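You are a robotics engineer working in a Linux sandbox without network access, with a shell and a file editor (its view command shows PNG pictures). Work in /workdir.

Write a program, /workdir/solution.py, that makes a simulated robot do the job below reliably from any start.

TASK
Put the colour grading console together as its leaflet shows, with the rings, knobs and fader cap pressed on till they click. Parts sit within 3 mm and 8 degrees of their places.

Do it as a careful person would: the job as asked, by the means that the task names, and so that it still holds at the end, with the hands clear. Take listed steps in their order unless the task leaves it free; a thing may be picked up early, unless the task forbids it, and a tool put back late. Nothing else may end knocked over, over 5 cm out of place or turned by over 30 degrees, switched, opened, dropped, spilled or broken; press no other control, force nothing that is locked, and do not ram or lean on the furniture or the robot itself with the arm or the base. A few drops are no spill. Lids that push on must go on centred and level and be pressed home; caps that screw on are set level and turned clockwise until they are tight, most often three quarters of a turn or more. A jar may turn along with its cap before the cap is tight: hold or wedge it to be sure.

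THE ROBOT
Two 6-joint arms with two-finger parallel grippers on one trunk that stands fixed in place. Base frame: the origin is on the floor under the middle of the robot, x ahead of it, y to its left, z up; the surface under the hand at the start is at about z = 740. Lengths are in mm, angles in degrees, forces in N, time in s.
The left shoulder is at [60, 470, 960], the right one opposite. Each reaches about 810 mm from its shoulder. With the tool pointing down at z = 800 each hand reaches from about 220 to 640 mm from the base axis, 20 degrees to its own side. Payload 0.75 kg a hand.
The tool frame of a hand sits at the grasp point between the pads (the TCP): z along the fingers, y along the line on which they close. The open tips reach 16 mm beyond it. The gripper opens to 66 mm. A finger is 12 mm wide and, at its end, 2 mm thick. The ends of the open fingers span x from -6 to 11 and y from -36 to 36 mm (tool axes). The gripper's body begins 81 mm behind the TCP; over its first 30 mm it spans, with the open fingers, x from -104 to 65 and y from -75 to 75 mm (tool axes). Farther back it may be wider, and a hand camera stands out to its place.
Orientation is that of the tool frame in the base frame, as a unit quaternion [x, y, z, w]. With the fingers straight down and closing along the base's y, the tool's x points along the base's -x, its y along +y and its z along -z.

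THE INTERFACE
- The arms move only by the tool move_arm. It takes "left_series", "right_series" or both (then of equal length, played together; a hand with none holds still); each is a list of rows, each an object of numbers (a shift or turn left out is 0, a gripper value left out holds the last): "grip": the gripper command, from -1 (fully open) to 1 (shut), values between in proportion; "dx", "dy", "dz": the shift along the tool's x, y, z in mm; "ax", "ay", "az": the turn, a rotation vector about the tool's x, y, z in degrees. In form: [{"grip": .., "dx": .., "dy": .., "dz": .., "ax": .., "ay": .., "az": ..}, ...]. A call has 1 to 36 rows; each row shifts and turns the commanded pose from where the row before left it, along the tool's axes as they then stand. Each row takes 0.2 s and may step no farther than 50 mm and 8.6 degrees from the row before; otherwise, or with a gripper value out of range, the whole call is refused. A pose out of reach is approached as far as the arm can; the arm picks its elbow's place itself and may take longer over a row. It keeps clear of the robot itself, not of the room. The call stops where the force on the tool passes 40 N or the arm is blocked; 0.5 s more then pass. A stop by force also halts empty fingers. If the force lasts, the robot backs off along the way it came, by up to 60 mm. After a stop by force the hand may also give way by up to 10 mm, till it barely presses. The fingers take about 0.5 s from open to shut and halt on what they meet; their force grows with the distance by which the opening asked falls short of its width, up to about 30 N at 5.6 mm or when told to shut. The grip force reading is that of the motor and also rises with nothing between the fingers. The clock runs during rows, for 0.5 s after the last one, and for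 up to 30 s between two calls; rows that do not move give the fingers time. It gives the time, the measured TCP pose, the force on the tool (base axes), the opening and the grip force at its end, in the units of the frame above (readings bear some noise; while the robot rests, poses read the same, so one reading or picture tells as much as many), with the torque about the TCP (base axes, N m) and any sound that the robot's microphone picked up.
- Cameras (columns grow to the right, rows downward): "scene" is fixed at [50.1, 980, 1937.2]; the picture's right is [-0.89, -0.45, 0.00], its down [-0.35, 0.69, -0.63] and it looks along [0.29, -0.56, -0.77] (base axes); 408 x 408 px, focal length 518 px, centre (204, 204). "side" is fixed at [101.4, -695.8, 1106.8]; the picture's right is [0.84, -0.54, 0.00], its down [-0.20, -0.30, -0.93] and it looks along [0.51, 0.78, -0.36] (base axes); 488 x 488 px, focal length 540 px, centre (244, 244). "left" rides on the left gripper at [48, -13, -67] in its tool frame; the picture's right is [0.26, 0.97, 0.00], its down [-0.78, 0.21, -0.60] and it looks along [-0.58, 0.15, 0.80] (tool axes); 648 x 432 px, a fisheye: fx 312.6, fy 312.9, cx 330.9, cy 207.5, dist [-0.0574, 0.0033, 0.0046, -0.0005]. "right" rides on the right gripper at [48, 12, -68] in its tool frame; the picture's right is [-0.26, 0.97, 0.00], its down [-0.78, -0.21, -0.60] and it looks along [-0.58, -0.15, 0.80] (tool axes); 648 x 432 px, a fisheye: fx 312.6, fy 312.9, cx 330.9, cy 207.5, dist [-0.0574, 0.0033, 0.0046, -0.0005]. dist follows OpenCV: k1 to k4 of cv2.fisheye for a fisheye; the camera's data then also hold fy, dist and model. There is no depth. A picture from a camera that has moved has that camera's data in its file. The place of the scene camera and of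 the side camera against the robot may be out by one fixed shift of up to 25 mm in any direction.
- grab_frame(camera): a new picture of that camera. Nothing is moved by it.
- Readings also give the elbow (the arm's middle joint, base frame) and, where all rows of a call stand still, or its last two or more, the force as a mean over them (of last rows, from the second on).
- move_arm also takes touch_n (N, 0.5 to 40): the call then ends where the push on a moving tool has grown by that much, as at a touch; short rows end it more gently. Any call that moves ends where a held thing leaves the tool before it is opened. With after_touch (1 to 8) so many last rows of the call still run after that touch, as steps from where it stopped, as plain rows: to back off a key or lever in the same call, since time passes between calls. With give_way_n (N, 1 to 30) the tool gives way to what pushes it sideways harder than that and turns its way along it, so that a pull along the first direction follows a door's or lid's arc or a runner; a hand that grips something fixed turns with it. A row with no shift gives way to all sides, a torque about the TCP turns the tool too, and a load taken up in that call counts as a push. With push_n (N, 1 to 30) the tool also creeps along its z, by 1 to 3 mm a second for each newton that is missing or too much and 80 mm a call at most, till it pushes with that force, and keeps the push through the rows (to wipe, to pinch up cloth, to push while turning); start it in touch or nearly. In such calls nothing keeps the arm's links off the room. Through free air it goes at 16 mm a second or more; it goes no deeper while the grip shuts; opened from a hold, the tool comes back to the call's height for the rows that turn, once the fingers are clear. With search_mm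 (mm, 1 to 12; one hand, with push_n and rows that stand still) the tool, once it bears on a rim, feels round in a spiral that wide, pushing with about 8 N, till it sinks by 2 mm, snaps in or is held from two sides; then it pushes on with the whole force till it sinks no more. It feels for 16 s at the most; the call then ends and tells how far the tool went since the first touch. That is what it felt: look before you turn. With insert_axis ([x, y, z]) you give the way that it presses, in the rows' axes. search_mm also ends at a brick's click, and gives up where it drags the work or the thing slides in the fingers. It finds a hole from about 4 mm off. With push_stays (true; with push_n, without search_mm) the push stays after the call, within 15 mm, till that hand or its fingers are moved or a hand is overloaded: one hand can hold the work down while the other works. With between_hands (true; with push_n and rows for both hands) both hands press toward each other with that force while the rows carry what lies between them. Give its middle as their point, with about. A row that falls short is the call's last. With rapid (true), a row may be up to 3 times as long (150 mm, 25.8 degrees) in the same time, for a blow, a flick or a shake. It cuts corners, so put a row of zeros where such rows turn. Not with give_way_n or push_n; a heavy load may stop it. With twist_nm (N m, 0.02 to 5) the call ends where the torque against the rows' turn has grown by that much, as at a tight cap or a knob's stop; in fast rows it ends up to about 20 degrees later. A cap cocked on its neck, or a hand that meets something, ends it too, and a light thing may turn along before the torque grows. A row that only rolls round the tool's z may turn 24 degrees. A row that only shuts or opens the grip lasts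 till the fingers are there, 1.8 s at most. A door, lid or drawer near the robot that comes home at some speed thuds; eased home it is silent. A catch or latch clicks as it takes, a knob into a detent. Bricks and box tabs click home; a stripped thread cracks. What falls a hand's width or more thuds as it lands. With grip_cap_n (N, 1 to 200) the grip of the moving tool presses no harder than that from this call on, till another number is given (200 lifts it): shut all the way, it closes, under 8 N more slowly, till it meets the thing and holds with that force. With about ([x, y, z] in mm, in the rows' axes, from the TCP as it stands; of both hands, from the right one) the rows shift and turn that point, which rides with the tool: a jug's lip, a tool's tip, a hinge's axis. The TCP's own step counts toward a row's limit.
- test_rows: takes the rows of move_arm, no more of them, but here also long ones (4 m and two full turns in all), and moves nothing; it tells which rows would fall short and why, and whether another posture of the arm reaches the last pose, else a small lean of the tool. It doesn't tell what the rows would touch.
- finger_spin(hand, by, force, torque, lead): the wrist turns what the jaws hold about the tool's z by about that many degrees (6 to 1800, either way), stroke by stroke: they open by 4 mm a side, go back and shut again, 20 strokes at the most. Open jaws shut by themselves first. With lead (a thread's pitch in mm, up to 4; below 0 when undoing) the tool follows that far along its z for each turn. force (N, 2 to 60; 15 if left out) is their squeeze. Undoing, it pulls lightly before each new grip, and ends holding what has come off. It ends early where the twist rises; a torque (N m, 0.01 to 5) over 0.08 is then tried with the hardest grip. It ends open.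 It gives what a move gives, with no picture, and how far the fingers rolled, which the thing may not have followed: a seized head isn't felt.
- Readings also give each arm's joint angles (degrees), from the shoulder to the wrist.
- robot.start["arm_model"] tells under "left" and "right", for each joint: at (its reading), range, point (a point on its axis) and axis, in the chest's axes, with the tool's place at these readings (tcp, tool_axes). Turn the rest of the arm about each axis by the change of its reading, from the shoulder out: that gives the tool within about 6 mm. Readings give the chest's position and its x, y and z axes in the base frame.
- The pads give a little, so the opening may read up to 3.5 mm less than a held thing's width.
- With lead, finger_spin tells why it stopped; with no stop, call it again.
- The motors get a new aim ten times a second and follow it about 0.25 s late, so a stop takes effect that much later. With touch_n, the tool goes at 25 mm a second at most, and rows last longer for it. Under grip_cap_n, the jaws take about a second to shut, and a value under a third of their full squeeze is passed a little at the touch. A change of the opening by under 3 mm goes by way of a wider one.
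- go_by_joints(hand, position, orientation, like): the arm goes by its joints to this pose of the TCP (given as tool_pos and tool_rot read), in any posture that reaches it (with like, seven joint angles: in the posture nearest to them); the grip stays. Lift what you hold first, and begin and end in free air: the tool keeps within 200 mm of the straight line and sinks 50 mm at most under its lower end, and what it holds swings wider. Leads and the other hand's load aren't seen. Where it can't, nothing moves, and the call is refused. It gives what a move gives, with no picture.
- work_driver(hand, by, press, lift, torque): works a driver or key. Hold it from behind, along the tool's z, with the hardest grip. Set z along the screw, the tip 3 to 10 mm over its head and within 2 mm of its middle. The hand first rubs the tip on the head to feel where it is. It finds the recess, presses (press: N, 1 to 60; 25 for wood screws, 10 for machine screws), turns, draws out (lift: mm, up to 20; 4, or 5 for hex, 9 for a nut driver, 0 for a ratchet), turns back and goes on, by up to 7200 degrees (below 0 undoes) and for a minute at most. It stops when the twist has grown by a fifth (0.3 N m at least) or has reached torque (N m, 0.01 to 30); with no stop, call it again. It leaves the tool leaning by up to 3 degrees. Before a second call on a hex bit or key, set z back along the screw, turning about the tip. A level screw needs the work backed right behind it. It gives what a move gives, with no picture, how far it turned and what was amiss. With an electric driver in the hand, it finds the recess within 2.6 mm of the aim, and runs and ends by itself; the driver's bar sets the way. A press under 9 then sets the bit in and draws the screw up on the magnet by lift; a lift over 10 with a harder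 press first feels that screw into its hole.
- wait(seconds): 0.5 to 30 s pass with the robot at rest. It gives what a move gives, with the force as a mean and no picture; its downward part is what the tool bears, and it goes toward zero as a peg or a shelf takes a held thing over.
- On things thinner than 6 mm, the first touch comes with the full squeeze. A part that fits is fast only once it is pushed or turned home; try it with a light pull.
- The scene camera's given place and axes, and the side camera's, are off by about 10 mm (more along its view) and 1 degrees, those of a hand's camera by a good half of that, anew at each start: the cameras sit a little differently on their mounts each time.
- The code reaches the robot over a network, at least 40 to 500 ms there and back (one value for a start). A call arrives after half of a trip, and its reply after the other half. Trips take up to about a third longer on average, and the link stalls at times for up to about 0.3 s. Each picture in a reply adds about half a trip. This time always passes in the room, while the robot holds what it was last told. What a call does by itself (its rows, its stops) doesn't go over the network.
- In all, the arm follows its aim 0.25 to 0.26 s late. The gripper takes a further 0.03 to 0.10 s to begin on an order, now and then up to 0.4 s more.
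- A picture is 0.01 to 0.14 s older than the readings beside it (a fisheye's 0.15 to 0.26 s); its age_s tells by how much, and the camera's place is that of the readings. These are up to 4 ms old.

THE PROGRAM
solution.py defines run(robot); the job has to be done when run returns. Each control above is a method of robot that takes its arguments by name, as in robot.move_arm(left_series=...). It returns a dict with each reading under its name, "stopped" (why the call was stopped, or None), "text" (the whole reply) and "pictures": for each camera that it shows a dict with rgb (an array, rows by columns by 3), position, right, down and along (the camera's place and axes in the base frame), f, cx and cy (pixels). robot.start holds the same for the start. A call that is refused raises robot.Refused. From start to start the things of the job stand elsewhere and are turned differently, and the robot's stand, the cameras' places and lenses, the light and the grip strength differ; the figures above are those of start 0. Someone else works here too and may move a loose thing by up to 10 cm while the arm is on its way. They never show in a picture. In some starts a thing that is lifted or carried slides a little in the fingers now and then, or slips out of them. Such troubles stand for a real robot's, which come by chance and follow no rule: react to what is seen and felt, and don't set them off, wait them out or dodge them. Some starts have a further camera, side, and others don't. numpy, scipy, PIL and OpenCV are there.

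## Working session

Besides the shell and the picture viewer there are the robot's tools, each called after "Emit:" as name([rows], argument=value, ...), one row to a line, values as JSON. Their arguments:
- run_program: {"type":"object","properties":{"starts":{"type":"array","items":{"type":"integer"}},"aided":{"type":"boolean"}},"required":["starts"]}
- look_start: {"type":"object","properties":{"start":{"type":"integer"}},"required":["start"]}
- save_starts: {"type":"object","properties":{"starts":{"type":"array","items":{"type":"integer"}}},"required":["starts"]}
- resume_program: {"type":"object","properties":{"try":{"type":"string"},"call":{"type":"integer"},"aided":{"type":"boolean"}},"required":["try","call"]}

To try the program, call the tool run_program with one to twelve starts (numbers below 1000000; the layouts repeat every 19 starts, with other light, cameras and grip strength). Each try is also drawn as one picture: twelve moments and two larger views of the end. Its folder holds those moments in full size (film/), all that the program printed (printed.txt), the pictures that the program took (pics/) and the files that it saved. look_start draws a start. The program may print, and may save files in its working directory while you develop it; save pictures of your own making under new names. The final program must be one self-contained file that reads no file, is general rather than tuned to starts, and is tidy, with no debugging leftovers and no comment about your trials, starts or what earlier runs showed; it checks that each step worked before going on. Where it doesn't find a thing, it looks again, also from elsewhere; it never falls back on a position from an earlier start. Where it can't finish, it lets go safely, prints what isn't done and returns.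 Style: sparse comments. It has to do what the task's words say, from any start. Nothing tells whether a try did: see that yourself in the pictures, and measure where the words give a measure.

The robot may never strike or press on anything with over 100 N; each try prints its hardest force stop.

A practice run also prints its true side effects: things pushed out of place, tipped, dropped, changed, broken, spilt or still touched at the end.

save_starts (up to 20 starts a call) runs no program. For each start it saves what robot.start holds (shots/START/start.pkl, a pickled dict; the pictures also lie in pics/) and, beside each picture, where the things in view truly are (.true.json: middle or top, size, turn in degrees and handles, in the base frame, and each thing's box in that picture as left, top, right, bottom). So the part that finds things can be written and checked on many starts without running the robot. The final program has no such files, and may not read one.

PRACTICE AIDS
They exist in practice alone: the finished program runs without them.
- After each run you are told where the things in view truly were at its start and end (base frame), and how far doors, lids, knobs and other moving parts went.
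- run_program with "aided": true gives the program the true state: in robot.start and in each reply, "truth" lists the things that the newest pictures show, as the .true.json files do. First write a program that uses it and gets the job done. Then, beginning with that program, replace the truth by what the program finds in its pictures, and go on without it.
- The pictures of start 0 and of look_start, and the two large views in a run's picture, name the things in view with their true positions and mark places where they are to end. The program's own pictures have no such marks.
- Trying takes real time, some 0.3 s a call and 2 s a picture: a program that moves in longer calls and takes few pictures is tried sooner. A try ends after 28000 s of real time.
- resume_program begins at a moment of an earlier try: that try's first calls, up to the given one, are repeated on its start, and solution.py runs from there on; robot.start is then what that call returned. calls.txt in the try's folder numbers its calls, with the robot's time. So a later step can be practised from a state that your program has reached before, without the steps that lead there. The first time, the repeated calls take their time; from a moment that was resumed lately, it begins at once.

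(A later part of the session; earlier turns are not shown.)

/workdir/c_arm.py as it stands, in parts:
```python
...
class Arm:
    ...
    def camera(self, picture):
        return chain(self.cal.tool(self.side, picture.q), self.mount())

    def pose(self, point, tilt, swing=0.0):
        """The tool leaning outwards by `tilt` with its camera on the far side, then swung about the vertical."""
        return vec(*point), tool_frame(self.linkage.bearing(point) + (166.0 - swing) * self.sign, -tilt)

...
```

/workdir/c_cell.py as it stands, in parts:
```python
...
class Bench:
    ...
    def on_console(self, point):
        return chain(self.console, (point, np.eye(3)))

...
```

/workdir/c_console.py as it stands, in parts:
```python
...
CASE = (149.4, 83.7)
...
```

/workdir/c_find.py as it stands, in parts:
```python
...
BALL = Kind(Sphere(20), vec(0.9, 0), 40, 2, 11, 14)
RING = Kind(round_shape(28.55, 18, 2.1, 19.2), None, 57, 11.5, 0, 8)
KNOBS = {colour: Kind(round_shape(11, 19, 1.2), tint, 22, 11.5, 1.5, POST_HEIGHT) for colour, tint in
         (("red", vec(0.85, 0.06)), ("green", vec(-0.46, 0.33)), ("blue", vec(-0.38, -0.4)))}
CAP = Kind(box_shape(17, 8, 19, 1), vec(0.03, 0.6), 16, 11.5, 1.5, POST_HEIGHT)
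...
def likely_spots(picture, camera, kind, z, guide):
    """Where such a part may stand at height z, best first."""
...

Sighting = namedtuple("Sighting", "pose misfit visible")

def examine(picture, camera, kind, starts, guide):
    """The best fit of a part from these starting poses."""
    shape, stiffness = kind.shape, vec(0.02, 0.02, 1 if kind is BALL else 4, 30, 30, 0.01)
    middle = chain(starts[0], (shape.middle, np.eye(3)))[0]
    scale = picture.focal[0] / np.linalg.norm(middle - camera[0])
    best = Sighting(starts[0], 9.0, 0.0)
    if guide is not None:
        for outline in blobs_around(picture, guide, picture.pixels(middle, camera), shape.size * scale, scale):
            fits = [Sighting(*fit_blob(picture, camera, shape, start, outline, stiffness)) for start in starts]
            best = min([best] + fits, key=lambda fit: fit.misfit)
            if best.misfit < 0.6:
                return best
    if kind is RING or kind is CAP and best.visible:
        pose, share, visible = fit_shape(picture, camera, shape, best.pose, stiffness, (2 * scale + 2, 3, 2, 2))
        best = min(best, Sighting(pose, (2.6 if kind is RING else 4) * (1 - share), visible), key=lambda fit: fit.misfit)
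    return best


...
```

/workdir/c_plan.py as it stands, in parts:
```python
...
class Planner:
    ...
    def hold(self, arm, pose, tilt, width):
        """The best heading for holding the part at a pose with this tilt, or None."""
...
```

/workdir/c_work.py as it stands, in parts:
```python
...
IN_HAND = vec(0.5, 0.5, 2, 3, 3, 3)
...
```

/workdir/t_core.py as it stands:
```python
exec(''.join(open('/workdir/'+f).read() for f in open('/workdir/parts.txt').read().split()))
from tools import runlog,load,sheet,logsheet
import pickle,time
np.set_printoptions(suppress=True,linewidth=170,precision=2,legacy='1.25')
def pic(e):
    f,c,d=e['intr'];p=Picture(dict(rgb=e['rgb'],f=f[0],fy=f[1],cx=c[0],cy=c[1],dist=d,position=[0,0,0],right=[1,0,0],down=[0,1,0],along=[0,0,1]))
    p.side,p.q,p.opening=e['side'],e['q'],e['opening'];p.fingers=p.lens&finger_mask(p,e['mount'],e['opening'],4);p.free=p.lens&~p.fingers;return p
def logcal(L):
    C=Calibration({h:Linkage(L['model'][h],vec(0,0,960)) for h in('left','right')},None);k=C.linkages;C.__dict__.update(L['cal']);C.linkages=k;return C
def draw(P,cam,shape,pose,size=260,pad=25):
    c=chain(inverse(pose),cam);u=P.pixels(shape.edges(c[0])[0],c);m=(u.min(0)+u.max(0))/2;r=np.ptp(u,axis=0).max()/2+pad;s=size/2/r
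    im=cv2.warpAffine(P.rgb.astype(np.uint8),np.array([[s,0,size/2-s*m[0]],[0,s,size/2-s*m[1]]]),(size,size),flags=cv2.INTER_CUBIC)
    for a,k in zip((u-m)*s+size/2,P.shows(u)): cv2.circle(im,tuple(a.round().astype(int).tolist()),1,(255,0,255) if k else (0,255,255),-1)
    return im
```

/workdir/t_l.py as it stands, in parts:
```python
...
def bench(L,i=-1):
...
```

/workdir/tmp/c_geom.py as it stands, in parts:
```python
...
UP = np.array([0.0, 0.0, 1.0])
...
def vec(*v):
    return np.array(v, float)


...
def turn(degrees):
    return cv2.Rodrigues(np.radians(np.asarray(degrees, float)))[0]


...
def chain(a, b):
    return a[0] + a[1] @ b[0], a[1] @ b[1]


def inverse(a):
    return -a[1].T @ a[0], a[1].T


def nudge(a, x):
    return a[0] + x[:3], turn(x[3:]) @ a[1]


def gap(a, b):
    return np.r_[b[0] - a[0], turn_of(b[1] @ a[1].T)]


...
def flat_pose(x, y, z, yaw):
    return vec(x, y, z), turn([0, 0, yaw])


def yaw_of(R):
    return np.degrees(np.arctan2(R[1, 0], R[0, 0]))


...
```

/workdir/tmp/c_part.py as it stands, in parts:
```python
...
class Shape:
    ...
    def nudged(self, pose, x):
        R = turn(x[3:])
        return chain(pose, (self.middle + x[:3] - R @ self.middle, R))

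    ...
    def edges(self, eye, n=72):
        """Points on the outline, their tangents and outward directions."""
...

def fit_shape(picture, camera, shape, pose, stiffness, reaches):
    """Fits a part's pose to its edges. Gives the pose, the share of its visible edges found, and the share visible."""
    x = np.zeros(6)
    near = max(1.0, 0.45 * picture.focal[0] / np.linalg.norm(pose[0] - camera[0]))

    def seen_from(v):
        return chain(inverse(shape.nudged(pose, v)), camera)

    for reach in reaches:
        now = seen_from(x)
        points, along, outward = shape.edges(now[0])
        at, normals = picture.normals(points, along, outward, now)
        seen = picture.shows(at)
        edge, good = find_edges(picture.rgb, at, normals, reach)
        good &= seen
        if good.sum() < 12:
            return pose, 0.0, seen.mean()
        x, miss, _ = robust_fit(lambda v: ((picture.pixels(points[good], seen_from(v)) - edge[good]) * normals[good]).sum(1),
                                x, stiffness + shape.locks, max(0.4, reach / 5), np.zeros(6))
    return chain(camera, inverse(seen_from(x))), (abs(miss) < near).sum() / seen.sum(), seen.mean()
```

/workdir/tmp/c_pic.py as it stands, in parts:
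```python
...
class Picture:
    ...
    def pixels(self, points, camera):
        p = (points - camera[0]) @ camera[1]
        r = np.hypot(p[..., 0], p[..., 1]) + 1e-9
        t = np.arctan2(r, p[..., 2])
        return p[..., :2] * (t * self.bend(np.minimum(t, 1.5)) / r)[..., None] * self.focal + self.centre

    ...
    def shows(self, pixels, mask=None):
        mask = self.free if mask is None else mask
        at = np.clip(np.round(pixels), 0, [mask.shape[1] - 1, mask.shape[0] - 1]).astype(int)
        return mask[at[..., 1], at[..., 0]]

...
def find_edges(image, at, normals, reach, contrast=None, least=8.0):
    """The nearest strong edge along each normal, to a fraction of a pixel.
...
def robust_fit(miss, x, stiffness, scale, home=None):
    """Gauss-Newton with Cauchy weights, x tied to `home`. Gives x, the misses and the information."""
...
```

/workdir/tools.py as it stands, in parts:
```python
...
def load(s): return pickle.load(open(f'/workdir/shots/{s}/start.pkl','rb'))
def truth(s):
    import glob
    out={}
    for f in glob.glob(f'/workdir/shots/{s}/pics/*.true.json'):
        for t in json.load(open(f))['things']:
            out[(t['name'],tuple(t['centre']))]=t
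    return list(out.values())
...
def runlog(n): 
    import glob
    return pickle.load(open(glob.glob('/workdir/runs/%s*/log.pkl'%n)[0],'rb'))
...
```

```bash
cd /workdir && grep -h -B1 "fingers missed" runs/015*/out.txt runs/014*/out.txt | grep bottom | sed -E 's/\[ +/[/g; s/ +/ /g' | cut -c1-150; echo; grep -h "bottom" runs/015*/out.txt | sed -E 's/.*tool //; s/[][]//g' | python -c "
import sys,numpy as np
a=np.array([l.split() for l in sys.stdin],float);print(len(a),a.mean(0),a.std(0),np.percentile(a,[2,10,90,98],axis=0))"; grep -h -E "stopped" runs/015*/out.txt | grep -v "sank" | sed -E 's/ +/ /g' | cut -c1-230 | head -20
```

```text
 368 #90 bottom [-0.2 0.1 -0. -0. 0. -0. ] mis 2.20 vis 0.96 tool [3.7 0.2 10.2]
 491 #132 bottom [-0.6 0.3 -0. 0. 0. -0. ] mis 2.20 vis 0.94 tool [5.8 0.3 7.8]
 582 #161 bottom [-0.4 0.5 -0.1 -0. 0. -0. ] mis 2.18 vis 0.95 tool [2.2 -0.7 10.6]
 131 #25 bottom [0.1 -0.6 -0.2 0. 0. 0. ] mis 0.13 vis 1.00 tool [4. 0.7 5.5]
 144 #27 bottom [0.2 -0.4 -0.1 0. 0. 0. ] mis 0.16 vis 1.00 tool [4.3 0.8 5.6]
 124 #25 bottom [0.5 0.4 0.3 -0. -0. -0. ] mis 0.12 vis 0.94 tool [7.6 -0.7 5.9]
 174 #31 bottom [-0.4 -0.3 0. 0. 0. 0. ] mis 0.13 vis 1.00 tool [5.6 1.2 5.7]
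 346 #58 bottom [0. 0. 0. 0. 0. 0.] mis 2.60 vis 0.99 tool [-4.1 -2.4 16.9]
 155 #27 bottom [0.7 -0.6 0.4 -0. -0. 0. ] mis 0.09 vis 1.00 tool [6.6 1.3 5.8]
 275 #47 bottom [0.6 -0.2 0.6 0. -0. -0. ] mis 0.13 vis 1.00 tool [7.4 -1.6 8. ]
 175 #31 bottom [0.8 -0.1 2.3 -0. 0. -0. ] mis 0.18 vis 1.00 tool [6.6 -1.4 4.9]
 707 #91 bottom [-4.4 3.8 -8.2 -0. 0. -0.8] mis 1.09 vis 1.00 tool [-5.3 1.4 18.8]
 729 #93 bottom [3.8 -2.5 7. 0. -0. 1.4] mis 0.88 vis 1.00 tool [8.2 -1.4 5.3]
 748 #95 bottom [-6.2 4.8 -12.2 -0. 0. -2.5] mis 0.90 vis 1.00 tool [-5. 0.8 19. ]
 769 #97 bottom [-5.1 3.5 -8.6 -0. 0. -3.3] mis 1.13 vis 1.00 tool [-5.3 2.7 19.1]
 143 #21 bottom [0.5 0.3 0.2 0. 0. 0. ] mis 0.10 vis 1.00 tool [7.4 1.6 6. ]
 417 #64 bottom [1.3 -0.6 1.2 0. -0. -0. ] mis 0.33 vis 1.00 tool [-2.8 0.7 11.7]
 198 #29 bottom [-9.8 -3.4 1.8 0. 0. 0. ] mis 0.48 vis 0.84 tool [6.5 9.9 6.2]
 153 #25 bottom [0.3 -0.8 2.1 -0. 0. 0. ] mis 0.28 vis 0.88 tool [7.7 2.1 7.4]

156 [3.58910256 0.06602564 9.59358974] [1.56227865 0.87577781 1.3801096 ] [[ 1.21 -1.78  5.81]
 [ 1.9  -0.9   8.05]
 [ 5.75  1.2  11.  ]
 [ 6.69  1.8  12.06]]
 357 l the left tool went since the first touch: [0.8, -0.2, -1.0] | heard: snap | stopped in row 2 (left hand): the force on the tool passed its limit at 40 N (the readings are from after the stop); the commanded pose is now the 
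 285 r the right tool went since the first touch: [-0.2, 0.4, -1.6] | heard: snap | stopped in row 2 (right hand): the force on the tool passed its limit at 40 N (the readings are from after the stop); the commanded pose is now th
 289 r the right tool went since the first touch: [0.4, 0.1, -1.0] | heard: snap | stopped in row 2 (right hand): the force on the tool passed its limit at 40 N (the readings are from after the stop); the commanded pose is now the
 235 r the right tool went since the first touch: [-0.5, 0.0, -0.8] | heard: snap | stopped in row 2 (right hand): the force on the tool passed its limit at 40 N (the readings are from after the stop); the commanded pose is now th
```

```bash
cd /workdir && ls shots | tr '\n' ' '; ls runs/015_start126 | head; cat > t_a.py <<'E'
from t_l import *
from tools import truth
lay={}
for s in range(19):
    t=[x for x in truth(s) if 'console' in x['name']][0];lay[s]=t
print({s:(round(t['centre'][0]),round(t['centre'][1]),round(t['yaw'])) for s,t in lay.items()})
for d in sorted(glob.glob('runs/01[2345]*')):
    try: L=pickle.load(open(d+'/log.pkl','rb'))
    except: continue
    s=int(d.split('start')[1]);t=lay[s%19]
    out=[];last=vec(*t['centre'][:2],t['yaw'])
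    for i,e in enumerate(L['log']):
        c=e.get('console1') or e['console']
        if c:
            now=vec(*c[0][:2],yaw_of(c[1]))
            if np.linalg.norm(now[:2]-last[:2])>35: out.append((i,round(e['time']),e['tag'],last.round().tolist(),now.round().tolist()))
            last=now
    if out: print(d[5:],out)
E
python t_a.py | cut -c1-420
```

```text
0 1 10 11 12 13 14 15 16 17 18 2 3 4 5 6 7 8 9 calls.txt
film
film.png
log.pkl
out.txt
pics
printed.txt
solution.py
{0: (488, -100, -84), 1: (481, -88, -100), 2: (537, -79, -92), 3: (547, -92, -80), 4: (505, -86, -78), 5: (504, -76, -88), 6: (518, -43, -74), 7: (532, -95, -104), 8: (514, -91, -94), 9: (497, -95, -100), 10: (504, -103, -96), 11: (477, -95, -79), 12: (488, -106, -94), 13: (537, -87, -77), 14: (540, -93, -101), 15: (502, -99, -87), 16: (514, -94, -86), 17: (503, -95, -86), 18: (553, -90, -93)}
015_start126 [(8, 46, 'calibrate', [500.0, -114.0, -95.0], [563.0, -123.0, -109.0])]
```

```bash
cd /workdir && cat > t_mc.py <<'E'
from t_l import *
import sys
lay={0: (488, -100, -84), 1: (481, -88, -100), 2: (537, -79, -92), 3: (547, -92, -80), 4: (505, -86, -78), 5: (504, -76, -88), 6: (518, -43, -74), 7: (532, -95, -104), 8: (514, -91, -94), 9: (497, -95, -100), 10: (504, -103, -96), 11: (477, -95, -79), 12: (488, -106, -94), 13: (537, -87, -77), 14: (540, -93, -101), 15: (502, -99, -87), 16: (514, -94, -86), 17: (503, -95, -86), 18: (553, -90, -93)}
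L=runlog('015_start126');B=bench(L);rng=np.random.default_rng(0)
def feas(c):
    B.console=flat_pose(c[0],c[1],772,c[2]);bad=[]
    for p in B.parts: p.sits=p.pose=None
    for p in B.parts:
        Pl=Planner(B,p);g=B.on_console(p.seat+p.kind.seated*UP)
        ok=any(Pl.hold(a,g,t,w) for t in Pl.TILTS for a in B.arms for w in ((16,34) if p.kind is CAP else (p.kind.width,)))
        if not ok: bad.append(p.name[:7])
        p.sits=p.seat
    return bad
print([(s,feas(c)) for s,c in lay.items() if feas(c)])
n=0
for k in range(80):
    c=vec(*lay[k%19]);a=rng.uniform(0,6.28);r=rng.uniform(50,100);c+=(r*np.cos(a),r*np.sin(a),rng.uniform(-15,15))
    b=feas(c)
    if b: n+=1;print(c.round(),b)
print(n)
E
time python t_mc.py | cut -c1-200
```

```text
[]
[ 630. -128.  -95.] ['red kno', 'green k']
[ 591.  -36. -100.] ['green k', 'blue kn']
[ 581. -105.  -95.] ['red kno']
[593. -48. -77.] ['blue kn']
[ 601. -118.  -96.] ['red kno']
[596.  -8. -65.] ['fader c']
[587. -73. -83.] ['green k']
[ 638.  -75. -108.] ['red kno', 'green k', 'blue kn']
[ 565.  -51. -113.] ['red kno', 'green k']
[ 580. -109.  -92.] ['red kno']
[ 556. -102. -107.] ['red kno']
[ 593. -113.  -90.] ['red kno']
[ 608. -141.  -98.] ['red kno']
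[ 630. -104.  -85.] ['red kno', 'green k', 'blue kn']
[ 576. -106. -105.] ['red kno']
[ 603.  -36. -101.] ['red kno', 'green k', 'blue kn']
16
real	0m6.825s
user	0m6.878s
sys	0m0.102s
```

```bash
cd /workdir && cat > t_a.py <<'E'
import glob,re,numpy as np
for f in sorted(glob.glob('runs/01[2345]*/out.txt')):
    last=None;out=[]
    for l in open(f):
        if '== install' in l: name=l.split('install ')[1][:9];last=None
        if ' leg ' in l:
            v=[np.array(x.split(),float) for x in re.findall(r'\[(.*?)\]',l)]
            if last is not None and np.linalg.norm(v[0]-last[0])>33 and np.linalg.norm(v[0]-last[1])>20: out.append((name,last[0][:2].round().tolist(),v[0][:2].round().tolist(),round(np.linalg.norm(v[0]-last[0]))))
            last=v
    if out: print(f[5:-8],out)
E
python t_a.py | cut -c1-300
```

```text
013_start1 [('black rin', [632.0, -295.0], [620.0, -364.0], 70)]
013_start10 [('right tra', [514.0, 104.0], [486.0, 123.0], 33)]
014_start105 [('right tra', [513.0, 104.0], [625.0, 117.0], 113), ('blue knob', [532.0, 204.0], [501.0, 225.0], 38), ('fader cap', [340.0, 0.0], [285.0, 18.0], 58)]
014_start109 [('fader cap', [607.0, 233.0], [516.0, 202.0], 96)]
014_start110 [('red knob ', [505.0, 200.0], [573.0, 177.0], 72)]
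015_start113 [('blue knob', [460.0, 195.0], [400.0, 235.0], 73)]
015_start117 [('grey ring', [332.0, -270.0], [404.0, -280.0], 74)]
015_start123 [('white rin', [568.0, -320.0], [623.0, -335.0], 57)]
015_start124 [('right tra', [514.0, 103.0], [487.0, 124.0], 35), ('red knob ', [429.0, 128.0], [401.0, 146.0], 33), ('green kno', [585.0, 204.0], [510.0, 182.0], 78), ('blue knob', [534.0, 204.0], [502.0, 225.0], 39)]
015_start129 [('black rin', [694.0, -289.0], [650.0, -244.0], 64)]
```

```bash
cd /workdir && mkdir -p bak4 && cp c_*.py bak4/ && python - <<'E'
s=open('c_part.py').read()
old=s[s.index('def fit_shape'):]
new='''def fit_shape(picture, camera, shape, pose, stiffness, reaches, swell=30.0):
    """Fits a part's pose to its edges. Gives the pose, the share of its visible edges found, and the share visible.

    Blur shifts all of an outline in or out; `swell` is the stiffness against that.
    """
    x, stiffness = np.zeros(8), np.r_[stiffness + shape.locks, swell, swell]
    near = max(1.0, 0.45 * picture.focal[0] / np.linalg.norm(pose[0] - camera[0]))

    def seen_from(v):
        return chain(inverse(shape.nudged(pose, v[:6])), camera)

    def misses(v):
        return (((picture.pixels(points, seen_from(v)) - edge) * normals).sum(1) + v[6:][outline])[good]

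    for reach in reaches:
        now = seen_from(x)
        points, along, outward = shape.edges(now[0])
        outline = np.arange(len(points)) // 72
        at, normals = picture.normals(points, along, outward, now)
        seen = picture.shows(at)
        edge, good = find_edges(picture.rgb, at + x[6:][outline, None] * normals, normals, reach)
        good &= seen
        if good.sum() < 12:
            return pose, 0.0, seen.mean()
        x, miss, _ = robust_fit(misses, x, stiffness, max(0.4, reach / 5), np.zeros(8))
    return chain(camera, inverse(seen_from(x))), (abs(miss) < near).sum() / seen.sum(), seen.mean()


'''
open('c_part.py','w').write(s.replace(old,new))
s=open('c_find.py').read()
s=s.replace("pose, share, visible = fit_shape(picture, camera, shape, best.pose, stiffness, (2 * scale + 2, 3, 2, 2))","pose, share, visible = fit_shape(picture, camera, shape, best.pose, stiffness, (2 * scale + 2, 3, 2, 2), SWELL / scale)")
s=s.replace("Sighting = namedtuple","SWELL = 3.0\nSighting = namedtuple")
open('c_find.py','w').write(s)
E
cat > t_r.py <<'E'
# ring sightings with and without swell
from t_l import *
import sys
G=globals();res=[]
for d in sorted(glob.glob('runs/01[45]*'))[int(sys.argv[1])::2]:
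    L=pickle.load(open(d+'/log.pkl','rb'))
    for i,e in enumerate(L['log'][:70]):
        if e['side']!='right' or e['part'] or 'put_in' in e['tag'] or 'pick' in e['tag'] or not ('ring' in e['tag'] or 'black' in e['tag'] or 'white' in e['tag'] or 'grey' in e['tag']): continue
        P=pic(e);cam=e['camera'];c=e['console']
        known=[v[0] for k,v in e['poses'].items() if 'ring' in k and v]
        for s in likely_spots(P,cam,RING,e['table'],None):
            if (abs((s-c[0])@c[1])[:2]<vec(*CASE)).all(): continue
            row=[d[5:],i,s,min([np.linalg.norm(s[:2]-k[:2]) for k in known]+[999]),np.linalg.norm(s-cam[0])]
            for sw in (300,6,3,1.5):
                G['SWELL']=sw;r=examine(P,cam,RING,[flat_pose(*s,0)],None);row.append((r.misfit,r.visible,*r.pose[0][:2]))
            res.append(row)
pickle.dump(res,open('tmp/r%s.pkl'%sys.argv[1],'wb'))
E
(python t_r.py 0 & python t_r.py 1; wait) 2>&1 | tail -3; cat > t_r2.py <<'E'
import pickle,numpy as np
np.set_printoptions(suppress=True,precision=2,linewidth=170)
R=pickle.load(open('tmp/r0.pkl','rb'))+pickle.load(open('tmp/r1.pkl','rb'))
T=[r for r in R if r[3]<6 and r[5][1]>.75];F=[r for r in R if r[3]>25 and r[5][1]>.6]
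for nm,S in (('near',[r for r in T if r[4]<175]),('mid',[r for r in T if 175<=r[4]<260]),('far',[r for r in T if r[4]>=260]),('false',F)):
    a=np.array([[x[0] for x in r[5:]] for r in S]);print(nm,len(a),'<1.3',(a<1.3).mean(0),'<1.7',(a<1.7).mean(0),'p95',np.percentile(a,95,axis=0))
for r in F:
    if min(x[0] for x in r[5:])<1.4: print(r[0],r[1],r[2][:2].round(),round(r[4]),np.array([x[0] for x in r[5:]]))
E
python t_r2.py | head -60
```

```text
near 85 <1.3 [1. 1. 1. 1.] <1.7 [1. 1. 1. 1.] p95 [0.92 0.92 0.92 0.92]
mid 133 <1.3 [1. 1. 1. 1.] <1.7 [1. 1. 1. 1.] p95 [0.68 0.68 0.68 0.68]
far 12 <1.3 [1. 1. 1. 1.] <1.7 [1. 1. 1. 1.] p95 [0.67 0.67 0.67 0.67]
false 459 <1.3 [0.02 0.02 0.02 0.02] <1.7 [0.02 0.02 0.02 0.02] p95 [2.6 2.6 2.6 2.6]
015_start112 44 [ 517. -307.] 257 [0.31 0.31 0.31 0.31]
015_start124 44 [ 663. -256.] 196 [0.43 0.43 0.43 0.43]
015_start129 44 [ 692. -289.] 366 [0.18 0.18 0.18 0.18]
015_start129 50 [ 650. -245.] 290 [0.36 0.36 0.36 0.36]
014_start105 43 [ 664. -254.] 198 [0.42 0.42 0.42 0.42]
015_start117 53 [ 405. -281.] 155 [0.36 0.36 0.36 0.36]
015_start117 54 [ 405. -281.] 208 [0.52 0.52 0.52 0.52]
015_start123 59 [ 622. -336.] 157 [0.02 0.02 0.02 0.02]
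015_start123 60 [ 623. -335.] 204 [0.43 0.43 0.43 0.43]
```

```bash
cd /workdir && sed -i 's/^G=globals()/import t_core;G=t_core.__dict__/' t_r.py && (python t_r.py 0 & python t_r.py 1; wait) 2>&1 | tail -3; python t_r2.py | head -40
```

```text
near 85 <1.3 [0.81 1.   1.   0.95] <1.7 [0.86 1.   1.   1.  ] p95 [1.82 0.83 0.92 1.21]
mid 132 <1.3 [0.92 1.   1.   1.  ] <1.7 [1. 1. 1. 1.] p95 [1.47 0.7  0.69 0.69]
far 12 <1.3 [1. 1. 1. 1.] <1.7 [1. 1. 1. 1.] p95 [0.81 0.74 0.67 0.6 ]
false 459 <1.3 [0.02 0.02 0.02 0.02] <1.7 [0.02 0.02 0.02 0.02] p95 [2.6 2.6 2.6 2.6]
015_start112 44 [ 517. -307.] 257 [0.94 0.4  0.31 0.35]
015_start124 44 [ 663. -256.] 196 [1.12 0.51 0.43 0.54]
015_start129 44 [ 692. -289.] 366 [0.58 0.27 0.18 0.2 ]
015_start129 50 [ 650. -245.] 290 [0.6  0.52 0.36 0.33]
014_start105 43 [ 664. -254.] 198 [0.98 0.47 0.42 0.36]
015_start117 53 [ 405. -281.] 155 [0.59 0.36 0.36 1.06]
015_start117 54 [ 405. -281.] 208 [0.56 0.52 0.52 0.54]
015_start123 59 [ 622. -336.] 157 [0.17 0.05 0.02 0.02]
015_start123 60 [ 623. -335.] 204 [0.45 0.45 0.43 0.43]
```

```bash
cd /workdir && cat c_geom.py c_cal.py c_console.py c_fing.py
```

```text
"""Assembles the colour grading console: balls, rings, trim knobs, fader cap.

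Both hand cameras and arms are first calibrated on the console's printed face.
Lengths are in mm, angles in degrees, poses are (position, rotation matrix).
"""
import re
from collections import namedtuple

import cv2
import numpy as np
from scipy.spatial.transform import Rotation

UP = np.array([0.0, 0.0, 1.0])
TABLE = 740.0


def vec(*v):
    return np.array(v, float)


def unit(v):
    return v / np.maximum(np.linalg.norm(v, axis=-1, keepdims=True), 1e-9)


def turn(degrees):
    return cv2.Rodrigues(np.radians(np.asarray(degrees, float)))[0]


def turn_of(R):
    return np.degrees(Rotation.from_matrix(R).as_rotvec())


def square(R):
    u, _, v = np.linalg.svd(R)
    return u @ v


def wrap(a):
    return (a + 180.0) % 360.0 - 180.0


def chain(a, b):
    return a[0] + a[1] @ b[0], a[1] @ b[1]


def inverse(a):
    return -a[1].T @ a[0], a[1].T


def nudge(a, x):
    return a[0] + x[:3], turn(x[3:]) @ a[1]


def gap(a, b):
    return np.r_[b[0] - a[0], turn_of(b[1] @ a[1].T)]


def distance(a, b):
    return np.linalg.norm((a[0] - b[0])[:2])


def flat_pose(x, y, z, yaw):
    return vec(x, y, z), turn([0, 0, yaw])


def yaw_of(R):
    return np.degrees(np.arctan2(R[1, 0], R[0, 0]))


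def circle(n):
    a = np.arange(n) * 2 * np.pi / n
    return np.stack([np.cos(a), np.sin(a), np.zeros(n)], 1)


def span(a, b, n):
    t = (np.arange(n)[:, None] + 0.5) / n
    return np.asarray(a, float) * (1 - t) + np.asarray(b, float) * t


def tool_frame(heading, lean):
    """Fingers down, leaning towards `heading`; the camera is on the side away from it."""
    return turn([0, 0, heading]) @ turn([0, -lean, 0]) @ np.diag([-1.0, 1.0, -1.0])


# ---------------------------------------------------------------- calibration

class Calibration:
    """Joint offsets, sag and camera mount of each arm, fitted together with the console's place.

    An arm's values: 6 joint offsets, 4 sag factors (joints 2 to 5), 6 for the mount.
    """
    SPREAD = np.r_[0.8, 0.8, 0.8, 2.5, 2.5, 4.0, 0.08, 0.12, 0.3, 0.3, 7, 7, 7, 0.5, 0.5, 0.5]
    NOISE = vec(0.25, 0.25, 0.25, 0.06, 0.06, 0.06)

    def __init__(self, linkages, mounts):
        self.linkages, self.mounts = linkages, mounts
        self.values = {side: np.zeros(len(self.SPREAD)) for side in linkages}
        self.height, self.places, self.views, self.fingers, self.cost = TABLE + FACE_HEIGHT, [], [], {}, 0.0

    def mount(self, side, values=None):
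        return nudge(self.mounts[side], (self.values[side] if values is None else values)[10:])

    def error(self, side, q, values=None, torques=None):
        values = self.values[side] if values is None else values
        torques = self.linkages[side].weight_torques(q) if torques is None else torques
        return values[:6] + np.r_[0, values[6:10], 0] * torques

    def tool(self, side, q):
        return self.linkages[side].pose(q + self.error(side, q))

    def console(self):
        x, y, yaw = self.places[-1]
        return flat_pose(x, y, self.height, yaw)

    @classmethod
    def weights(cls, info):
        spread = 0.3 ** 2 * np.linalg.inv(info + 1e-6 * np.eye(6)) + np.diag(cls.NOISE ** 2)
        return np.linalg.cholesky(np.linalg.inv(spread)).T

    def add_view(self, side, q, fit):
        """Adds a view of the console; one that can't be squared with the others means it was moved."""
        view = side, q, self.linkages[side].weight_torques(q), fit.camera, self.weights(fit.info)
        before = self.values, self.height, self.places, self.cost
        if self.places:
            self.views.append((*view, len(self.places) - 1))
            self.solve()
            if self.cost < before[3] + 80:
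                return
            self.views.pop()
            self.values, self.height, self.places, self.cost = before
        place = chain(chain(self.tool(side, q), self.mount(side)), inverse(fit.camera))
        self.places.append(vec(*place[0][:2], yaw_of(place[1])))
        self.views.append((*view, len(self.places) - 1))
        self.solve()

    def add_fingers(self, side, mount, info):
        self.fingers[side] = mount, self.weights(info)
        self.solve()

    def solve(self):
        sides, n = list(self.values), len(self.SPREAD)
        x = np.concatenate([*self.values.values(), [self.height], *self.places])
        own = {side: np.arange(n) + n * k for k, side in enumerate(sides)}
        z = n * len(sides)

        def view_miss(x, side, q, torques, seen, _, k):
            values, (cx, cy, yaw) = x[own[side]], x[z + 1 + 3 * k:z + 4 + 3 * k]
            tool = self.linkages[side].pose(q + self.error(side, q, values, torques))
            return gap(seen, chain(inverse(flat_pose(cx, cy, x[z], yaw)), chain(tool, self.mount(side, values))))

        terms = [(lambda x, v=v: v[4] @ view_miss(x, *v), np.r_[own[v[0]], z, z + 1 + 3 * v[5] + np.arange(3)])
                 for v in self.views]
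        terms += [(lambda x, s=s, m=m, w=w: w @ gap(m, self.mount(s, x[own[s]])), own[s][10:])
                  for s, (m, w) in self.fingers.items()]
        home = np.concatenate([np.zeros(z), [TABLE + FACE_HEIGHT], *self.places])
        prior = np.concatenate([self.SPREAD] * len(sides) + [[2.0], np.full(3 * len(self.places), 100.0)]) ** -2.0
        for soft in (1e3, 30, 4):
            A, b = np.diag(prior), prior * (x - home)
            for miss, used in terms:
                r = miss(x)
                J = np.stack([(miss(x + 1e-3 * np.eye(len(x))[k]) - r) / 1e-3 for k in used], 1)
                w = 1 / (1 + r @ r / soft ** 2)
                A[np.ix_(used, used)] += w * J.T @ J
                b[used] += w * J.T @ r
            x = x - np.linalg.solve(A, b)
        self.values = {side: x[own[side]] for side in sides}
        self.height, self.places = x[z], list(x[z + 1:].reshape(-1, 3))
        self.cost = prior @ (x - home) ** 2 + sum(miss(x) @ miss(x) for miss, _ in terms)


# ---------------------------------------------------------------- the console
# Its frame: origin in the middle of the face, x towards HIGHLIGHTS, y towards the knobs.

FACE_HEIGHT = 32.0
CASE = (149.4, 83.7)
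SOCKETS = [vec(-95, -30, 0), vec(0, -30, 0), vec(95, -30, 0)]
SHAFTS = {"red": vec(-118, 52, 0), "green": vec(-70, 52, 0), "blue": vec(-22, 52, 0)}
FADER = vec(108, 52, 0)
POST_HEIGHT = 14.0
DISC, COLLAR = 14.54, 22.5
DISPLAY = (8.92, 71.24, 36.83, 66.99)
LABELS = {"grey": (-36.0, 36.0, -79.0, -64.1), "white": (58.8, 130.8, -79.0, -64.1)}
PAINT = {"face": vec(84, 88, 104), "red": vec(185, 55, 48), "green": vec(62, 120, 75), "blue": vec(60, 90, 150),
         "display": vec(60, 57, 56), "white": vec(205, 200, 190), "grey": vec(130, 126, 124),
         "collar": vec(32, 30, 30), "table": vec(140, 165, 135)}


def console_edges(eye):
    """Points on the edges seen from `eye`, with their outward directions and contrasts."""
    found = []

    def add(points, outward, contrast):
        found.append((points, np.broadcast_to(outward, points.shape), np.broadcast_to(contrast, points.shape)))

    def box(x0, x1, y0, y1, nx, ny, paint):
        for y, s in ((y0, -1), (y1, 1)):
            add(span((x0 + 1.5, y, 0), (x1 - 1.5, y, 0), nx), vec(0, s, 0), PAINT[paint] - PAINT["face"])
        for x, s in ((x0, -1), (x1, 1)):
            add(span((x, y0 + 1.5, 0), (x, y1 - 1.5, 0), ny), vec(s, 0, 0), PAINT[paint] - PAINT["face"])

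    for colour, middle in SHAFTS.items():
        add(middle + DISC * circle(32), circle(32), PAINT[colour] - PAINT["face"])
    box(*DISPLAY, 16, 9, "display")
    for paint, corners in LABELS.items():
        box(*corners, 14, 4, paint)
    for s in (-1, 1):
        for y0, y1 in ((31, 44), (62, 74)):
            x = FADER[0] + 0.14 + 1.75 * s
            add(span((x, y0, 0), (x, y1, 0), 4), vec(s, 0, 0), PAINT["display"] - PAINT["face"])
    for middle in SOCKETS:
        points = middle + COLLAR * circle(36)
        far = ((eye - points) * circle(36)).sum(1) < 0
        add(points + np.outer(far, 1.9 * UP), circle(36), PAINT["collar"] - PAINT["face"])
    for a, b, out, n in (((-140, 83.2), (140, 83.2), (0, 1), 40), ((-140, -84.2), (140, -84.2), (0, -1), 40),
                         ((CASE[0], -78), (CASE[0], 78), (1, 0), 24), ((-CASE[0], -78), (-CASE[0], 78), (-1, 0), 24)):
        if (eye[:2] - a) @ out < 0:
            add(span((*a, -1.75), (*b, -1.75), n), vec(*out, 0), vec(-0.5, -1, 0.8))
    return [np.vstack(column) for column in zip(*found)]


class ConsoleFit:
    """The camera's pose in the console's frame, from the edges in one picture."""

    def __init__(self, picture, camera, reaches, hidden):
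        x = np.zeros(6)
        self.camera, self.hits, self.share, self.info = camera, 0, 0.0, np.zeros((6, 6))
        for reach in reaches:
            now = nudge(camera, x)
            points, outward, contrast = console_edges(now[0])
            at, normals = picture.normals(points, np.cross(UP, outward), outward, now)
            seen = picture.shows(at) & ~hidden(points, now[0])
            edge, good = find_edges(picture.rgb, at, normals, reach, contrast)
            good &= seen
            if good.sum() < 20:
                return
            x, miss, info = robust_fit(
                lambda v: ((picture.pixels(points[good], nudge(camera, v)) - edge[good]) * normals[good]).sum(1),
                x, 0.02 * vec(1, 1, 1, 3, 3, 3), max(0.35, reach / 6), np.zeros(6))
        self.camera, self.info = nudge(camera, x), info
        self.hits = int((abs(miss) < 0.7).sum())
        self.share = self.hits / seen.sum()

    def sound(self):
        return self.hits >= 60 and self.share > 0.55 or self.hits >= 30 and self.share > 0.75


def contrasts(rgb):
    """Brightness and two colour differences, all free of the exposure."""
    log = np.log(rgb + 12.0)
    return np.stack([log.mean(-1) * 0.6, log[..., 1] - log[..., 2], log[..., 0] - log[..., 1]], -1).astype(np.float32)


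def console_guesses(picture, camera, count=4):
    """Likely poses of the console, from matching a drawing of it to the view from above."""
    cell = 4.0
    xs, ys = np.arange(0, 1000, cell), np.arange(-600, 500, cell)
    view, seen = picture.from_above(camera, TABLE + FACE_HEIGHT, xs, ys)
    view, seen = contrasts(view), seen.astype(np.float32)
    side = np.arange(-50, 51) * cell
    grid = np.stack(np.meshgrid(side, side, indexing="ij"), -1)
    guesses = []
    for yaw in range(-180, 180, 5):
        x, y = np.moveaxis(grid @ turn([0, 0, yaw])[:2, :2], -1, 0)
        drawing = np.where(((abs(x) < CASE[0]) & (abs(y) < CASE[1]))[..., None], PAINT["face"], PAINT["table"])
        for paint, (x0, x1, y0, y1) in [("display", DISPLAY), *LABELS.items()]:
            drawing[(x > x0) & (x < x1) & (y > y0) & (y < y1)] = PAINT[paint]
        for paint, middle, radius in [(c, m, DISC) for c, m in SHAFTS.items()] + [("collar", m, COLLAR) for m in SOCKETS]:
            drawing[np.hypot(x - middle[0], y - middle[1]) < radius] = PAINT[paint]
        inside = ((abs(x) < CASE[0] + 22) & (abs(y) < CASE[1] + 22)).astype(np.float32)
        drawing = cv2.GaussianBlur(contrasts(drawing), (0, 0), 1.0) * inside[..., None]

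        def match(a, b):
            return cv2.filter2D(a, -1, b, borderType=cv2.BORDER_CONSTANT)

        n = match(seen, inside) + 1.0
        both, own, other = 0.0, match(seen * (view ** 2).sum(-1), inside), match(seen, (drawing ** 2).sum(-1))
        for k in range(3):
            a, b = match(seen * view[..., k], inside), match(seen, drawing[..., k])
            both = both + match(seen * view[..., k], drawing[..., k]) - a * b / n
            own, other = own - a * a / n, other - b * b / n
        score = both / np.sqrt(np.maximum(own, 5) * np.maximum(other, 5)) * np.minimum(1, 2.2 * n / inside.sum())
        i, j = np.unravel_index(score.argmax(), score.shape)
        guesses.append((score[i, j], xs[i], ys[j], yaw))
    return [flat_pose(x, y, TABLE + FACE_HEIGHT, yaw) for _, x, y, yaw in sorted(guesses, reverse=True)[:count]]


def seek_console(picture, camera, console, hidden):
    """Fits the console near where it is expected, else wherever it is."""
    fits = []
    if console is not None:
        expected = chain(inverse(console), camera)
        for reaches in ((4, 3, 2), (14, 10, 6, 4, 2.5, 2)):
            fits.append(ConsoleFit(picture, expected, reaches, hidden))
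            if fits[-1].sound() and fits[-1].share > 0.7:
                return fits[-1]
    for guess in console_guesses(picture, camera):
        fits.append(ConsoleFit(picture, chain(inverse(guess), camera), (16, 12, 10, 7, 5, 3, 2.5, 2), hidden))
    return max(fits, key=lambda fit: (fit.sound(), fit.hits))


# ---------------------------------------------------------------- the fingers
# Corners in the tool's frame, with y counted outwards from the pad.

TIP_BACK, TIP_FRONT = vec(8.12, 0.65, 17.92), vec(-1.69, 0.03, 16.44)
ROOT_BACK, ROOT_FRONT = vec(18.38, 24.54, -35), vec(-23.86, 6.14, -45)
FINGER_BULK = ([TIP_BACK, TIP_FRONT, ROOT_BACK, ROOT_FRONT, (8, 3, 17), (15, -1, -35), (-22, -1, -35)],
               [ROOT_BACK, ROOT_FRONT, (15, -1, -35), (24, 0, -50), (28, 29, -42), (36, 30, -52), (36, 0, -62),
                (36, 32, -70), (-40, 25, -80), (-40, 0, -80)])


def on_finger(points, side, opening):
    return np.asarray(points, float) * [1, side, 1] + [0, side * opening / 2, 0]


def finger_edges(opening):
    found = []
    for side in (-1, 1):
        for a, b, n, outward, t0, t1 in ((TIP_BACK, ROOT_BACK, 16, (1, 1, 0.6), 0.04, 1),
                                         (TIP_FRONT, ROOT_FRONT, 18, (-1, -0.3, 0.2), 0.04, 1),
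                                         (TIP_BACK, TIP_FRONT, 4, (0, 0, 1), 0.15, 0.85)):
            found.append((on_finger(span(a + (b - a) * t0, a + (b - a) * t1, n), side, opening),
                          np.tile(on_finger(unit(b - a), side, 0), (n, 1)), np.tile(on_finger(outward, side, 0), (n, 1))))
    return [np.vstack(column) for column in zip(*found)]


def finger_mask(picture, mount, opening, margin):
    mask = np.zeros(picture.lens.shape, np.uint8)
    for side in (-1, 1):
        for bulk in FINGER_BULK:
            corners = on_finger(bulk, side, opening)
            points = np.vstack([span(a, b, 6) for a in corners for b in corners])
            cv2.fillConvexPoly(mask, cv2.convexHull(picture.pixels(points, mount).round().astype(np.int32)), 1)
    return cv2.dilate(mask, disc(margin)) > 0


def mount_guesses(views, mount, count=10):
    """Shifts of the camera that lay the fingers' outlines on edges in some (picture, opening)."""
    steps = np.arange(-19, 19.1, 1.0)
    shifts = np.stack(np.meshgrid(steps, steps, steps, indexing="ij"), -1).reshape(-1, 3)
    shifts = shifts[np.linalg.norm(shifts, axis=1) < 19.5]
    score = -(shifts ** 2).sum(1) * 1e-4 * len(views)
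    for picture, opening in views:
        points, along, outward = (a[::2] for a in finger_edges(opening))
        normals = picture.normals(points, along, outward, mount)[1]
        at = picture.pixels(points - shifts[:, None], mount)
        grey = cv2.GaussianBlur(np.log(picture.rgb.mean(2) + 25), (0, 0), 1.5)
        dx, dy = (sample(cv2.Sobel(grey, -1, *d, scale=1 / 8), at) for d in ((1, 0), (0, 1)))
        across, slant = abs(dx * normals[:, 0] + dy * normals[:, 1]), abs(dx * normals[:, 1] - dy * normals[:, 0])
        score += np.tanh(np.maximum(across - slant, 0) / 0.06).mean(1)
    for _ in range(count):
        best = shifts[score.argmax()]
        score[np.linalg.norm(shifts - best, axis=1) < 3.5] = -np.inf
        yield best


def fit_fingers(views, mount, shift):
    """The camera's mount from the fingers' edges. Gives the share of edges found, the mount and the information."""
    x = np.r_[shift, 0, 0, 0]
    for reach in (4, 3, 2, 2):
        seen = []
        for picture, opening in views:
            points, along, outward = finger_edges(opening)
            at, normals = picture.normals(points, along, outward, nudge(mount, x))
            edge, good = find_edges(picture.rgb, at, normals, reach, least=15)
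            seen.append((picture, points[good], edge[good], normals[good]))
        x, miss, info = robust_fit(
            lambda v: np.concatenate([((p.pixels(a, nudge(mount, v)) - e) * n).sum(1) for p, a, e, n in seen]),
            x, vec(0.05, 0.05, 0.05, 0.8, 0.8, 0.8) * len(views) ** 0.5, max(0.3, reach / 7), np.zeros(6))
    return (abs(miss) < 0.8).sum() / len(points) / len(views), nudge(mount, x), info / len(views)
```

```bash
cd /workdir && for f in runs/015*/out.txt; do echo -n "${f:9:8} "; grep -E "held .*share 0\.[0-2]" $f | sed -E 's/ +/ /g; s/held \[.*\]//' | tr '\n' ';' | cut -c1-200; echo; done; grep -h "seat error" runs/015*/out.txt | sed -E 's/.*error //; s/[][]//g; s/True/1/; s/False/0/' | python -c "
import sys,numpy as np
np.set_printoptions(suppress=True,precision=1)
a=np.array([l.split() for l in sys.stdin],float);b=a[a[:,3]==1];print(len(b),np.percentile(b,[0,5,50,95,100],axis=0));c=a[(a[:,3]==0)];print(c[np.abs(c[:,:2]).max(1)>2.2]);print(len(c))"; grep -h -B4 -A2 "press 14" runs/015_start116/out.txt | sed -E 's/ +/ /g' | cut -c1-170
```

```text
start112 
start113 
start114 
start115 
start116 
start117 
start118 
start123 
start124 
start126 
start129 
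start130 
66 [[-1.1 -1.3 -1.6  1. ]
 [-0.2 -0.9 -1.   1. ]
 [ 0.3  0.   0.   1. ]
 [ 1.2  0.7  1.2  1. ]
 [ 1.5  1.   1.7  1. ]]
[[1.9 3.1 2.7 0. ]
 [3.4 3.7 3.4 0. ]
 [2.4 3.6 2.7 0. ]
 [1.9 2.5 0.2 0. ]]
55
 396 seat error [ 1.6 -1.3 -0.4] False
 401 #68 con [ 0. -0.2 -0.8 0. ] hits 146 0.82 part off 
 401 #68 seated red knob True
 409 l heard: snap op 6.0 at [590.7 39.8 808. ] F [12. -9. 5.8]
 412 press 14 [ 0.3 -0.1 -0.2] True
 415 #69 con [ 0. 0.4 0.8 -0.1] hits 196 0.98 part off 
 415 == install green knob call 318
--
 485 seat error [ 0.5 1.5 -1.1] False
 490 #79 con [ 0.3 0.5 -1. 0.1] hits 82 0.92 part off 
 490 #79 seated green knob True
 500 r heard: snap op 6.9 at [590.9 -18.1 808.1] F [-9.2 -8.5 13.4]
 501 press 14 [-0.1 -0.6 -7.2] True
 504 #80 con [-0.3 -0.5 0.5 -0.2] hits 55 0.96 part off 
 504 == install blue knob call 389
```

```bash
cd /workdir && python - <<'E'
s=open('c_find.py').read()
s=s.replace("SWELL = 3.0\n","").replace("(2 * scale + 2, 3, 2, 2), SWELL / scale)","(2 * scale + 2, 3, 2, 2), 3.0)")
open('c_find.py','w').write(s)
E
cat > t_s.py <<'E'
# how well a slide in the fingers is followed
from t_l import *
import sys
rng=np.random.default_rng(1);res={}
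def follow(P,mount,shape,held,mode):
    best=fit_shape(P,mount,shape,held,IN_HAND,(5,3,2,2))
    if mode==0: return best
    starts=[held] if mode==1 else [nudge(held,vec(x,0,z,0,0,0)) for x,z in((0,0),(0,4),(3,2),(-3,2))]
    for st in starts:
        f=fit_shape(P,mount,shape,st,IN_HAND/4,(14,9,5,3,2,2))
        if f[1]>best[1]+.15: best=f
    return best
for d in sorted(glob.glob('runs/015*'))[int(sys.argv[1])::4]:
    L=pickle.load(open(d+'/log.pkl','rb'))
    for i,e in enumerate(L['log']):
        if 'held' not in e or i%2: continue
        P=pic(e);n=e['part'];kind=BALL if 'ball' in n else RING if 'ring' in n else CAP if 'cap' in n else KNOBS['red']
        H=e['held'];pin=chain(H,(kind.pinch*UP,np.eye(3)))[0]
        for big in (0,1):
            s=big*vec(rng.uniform(-3,3),0,rng.uniform(-1,5));R=turn([0,big*rng.uniform(-7,7),0])
            st=(pin-s+R@(H[0]-pin),R@H[1])
            for mode in (0,1,2):
                f=follow(P,e['mount'],kind.shape,st,mode);g=gap(H,f[0])
                if kind is BALL: g[3:]=0
                res.setdefault((n.split()[1],big,mode),[]).append((np.linalg.norm(g[:3]),np.degrees(np.arccos(min(1,H[1][:,2]@f[0][1][:,2]))) if kind is not BALL else 0,f[1]))
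pickle.dump(res,open('tmp/s%s.pkl'%sys.argv[1],'wb'))
E
(python t_s.py 0 & python t_s.py 1; wait) 2>&1 | tail -3; cat > t_s2.py <<'E'
import pickle,numpy as np
np.set_printoptions(suppress=True,precision=2,linewidth=170)
A,B=(pickle.load(open('tmp/s%d.pkl'%k,'rb')) for k in (0,1))
for k in sorted(A):
    a=np.array(A[k]+B.get(k,[]));print(k,len(a),'pos',np.percentile(a[:,0],[50,90,100]),'tilt',np.percentile(a[:,1],[50,90,100]),'share',np.percentile(a[:,2],[0,10,50]))
E
python t_s2.py
```

```text
('cap', 0, 0) 11 pos [0.18 0.24 0.45] tilt [0.04 0.07 0.09] share [0.49 0.62 0.7 ]
('cap', 0, 1) 11 pos [0.21 1.3  1.4 ] tilt [0.05 0.72 0.76] share [0.65 0.69 0.81]
('cap', 0, 2) 11 pos [0.24 1.3  1.4 ] tilt [0.07 0.72 0.76] share [0.65 0.7  0.83]
('cap', 1, 0) 11 pos [2.87 3.71 5.86] tilt [4.25 6.52 6.68] share [0. 0. 0.]
('cap', 1, 1) 11 pos [1.07 3.06 5.86] tilt [4.25 6.68 7.82] share [0.45 0.48 0.7 ]
('cap', 1, 2) 11 pos [0.99 4.55 4.81] tilt [4.   6.63 7.11] share [0.69 0.7  0.79]
('knob', 0, 0) 25 pos [0.08 0.3  0.36] tilt [0.01 0.06 0.06] share [0.38 0.62 0.83]
('knob', 0, 1) 25 pos [0.08 0.33 3.98] tilt [0.02 0.06 0.06] share [0.38 0.71 0.83]
('knob', 0, 2) 25 pos [0.08 0.34 6.7 ] tilt [0.02 0.06 0.23] share [0.57 0.73 0.83]
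('knob', 1, 0) 25 pos [2.82 4.16 6.08] tilt [3.47 6.38 6.68] share [0.   0.   0.41]
('knob', 1, 1) 25 pos [1.66 3.7  5.4 ] tilt [3.68 5.55 6.97] share [0.   0.33 0.72]
('knob', 1, 2) 25 pos [1.62 4.5  5.85] tilt [3.5  5.55 6.97] share [0.32 0.52 0.79]
('ring', 0, 0) 20 pos [0.04 0.19 0.33] tilt [0.05 0.14 0.21] share [0.45 0.56 0.68]
('ring', 0, 1) 20 pos [0.04 0.19 0.33] tilt [0.05 0.14 0.21] share [0.45 0.56 0.68]
('ring', 0, 2) 20 pos [0.04 0.19 0.33] tilt [0.05 0.14 0.21] share [0.45 0.56 0.68]
('ring', 1, 0) 20 pos [2.3  4.79 5.91] tilt [2.83 6.12 6.95] share [0.13 0.18 0.3 ]
('ring', 1, 1) 20 pos [0.27 1.47 1.64] tilt [0.71 5.64 6.17] share [0.46 0.55 0.67]
('ring', 1, 2) 20 pos [0.27 1.47 1.64] tilt [0.71 5.64 6.17] share [0.46 0.55 0.67]
('trackball', 0, 0) 42 pos [0.09 0.27 0.5 ] tilt [0. 0. 0.] share [0.35 0.62 0.78]
('trackball', 0, 1) 42 pos [0.09 0.39 1.42] tilt [0. 0. 0.] share [0.57 0.63 0.78]
('trackball', 0, 2) 42 pos [0.09 0.39 1.42] tilt [0. 0. 0.] share [0.57 0.63 0.78]
('trackball', 1, 0) 42 pos [2.66 4.26 4.79] tilt [0. 0. 0.] share [0.   0.   0.26]
('trackball', 1, 1) 42 pos [0.19 0.87 4.29] tilt [0. 0. 0.] share [0.   0.6  0.74]
('trackball', 1, 2) 42 pos [0.16 0.86 1.22] tilt [0. 0. 0.] share [0.54 0.63 0.74]
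```

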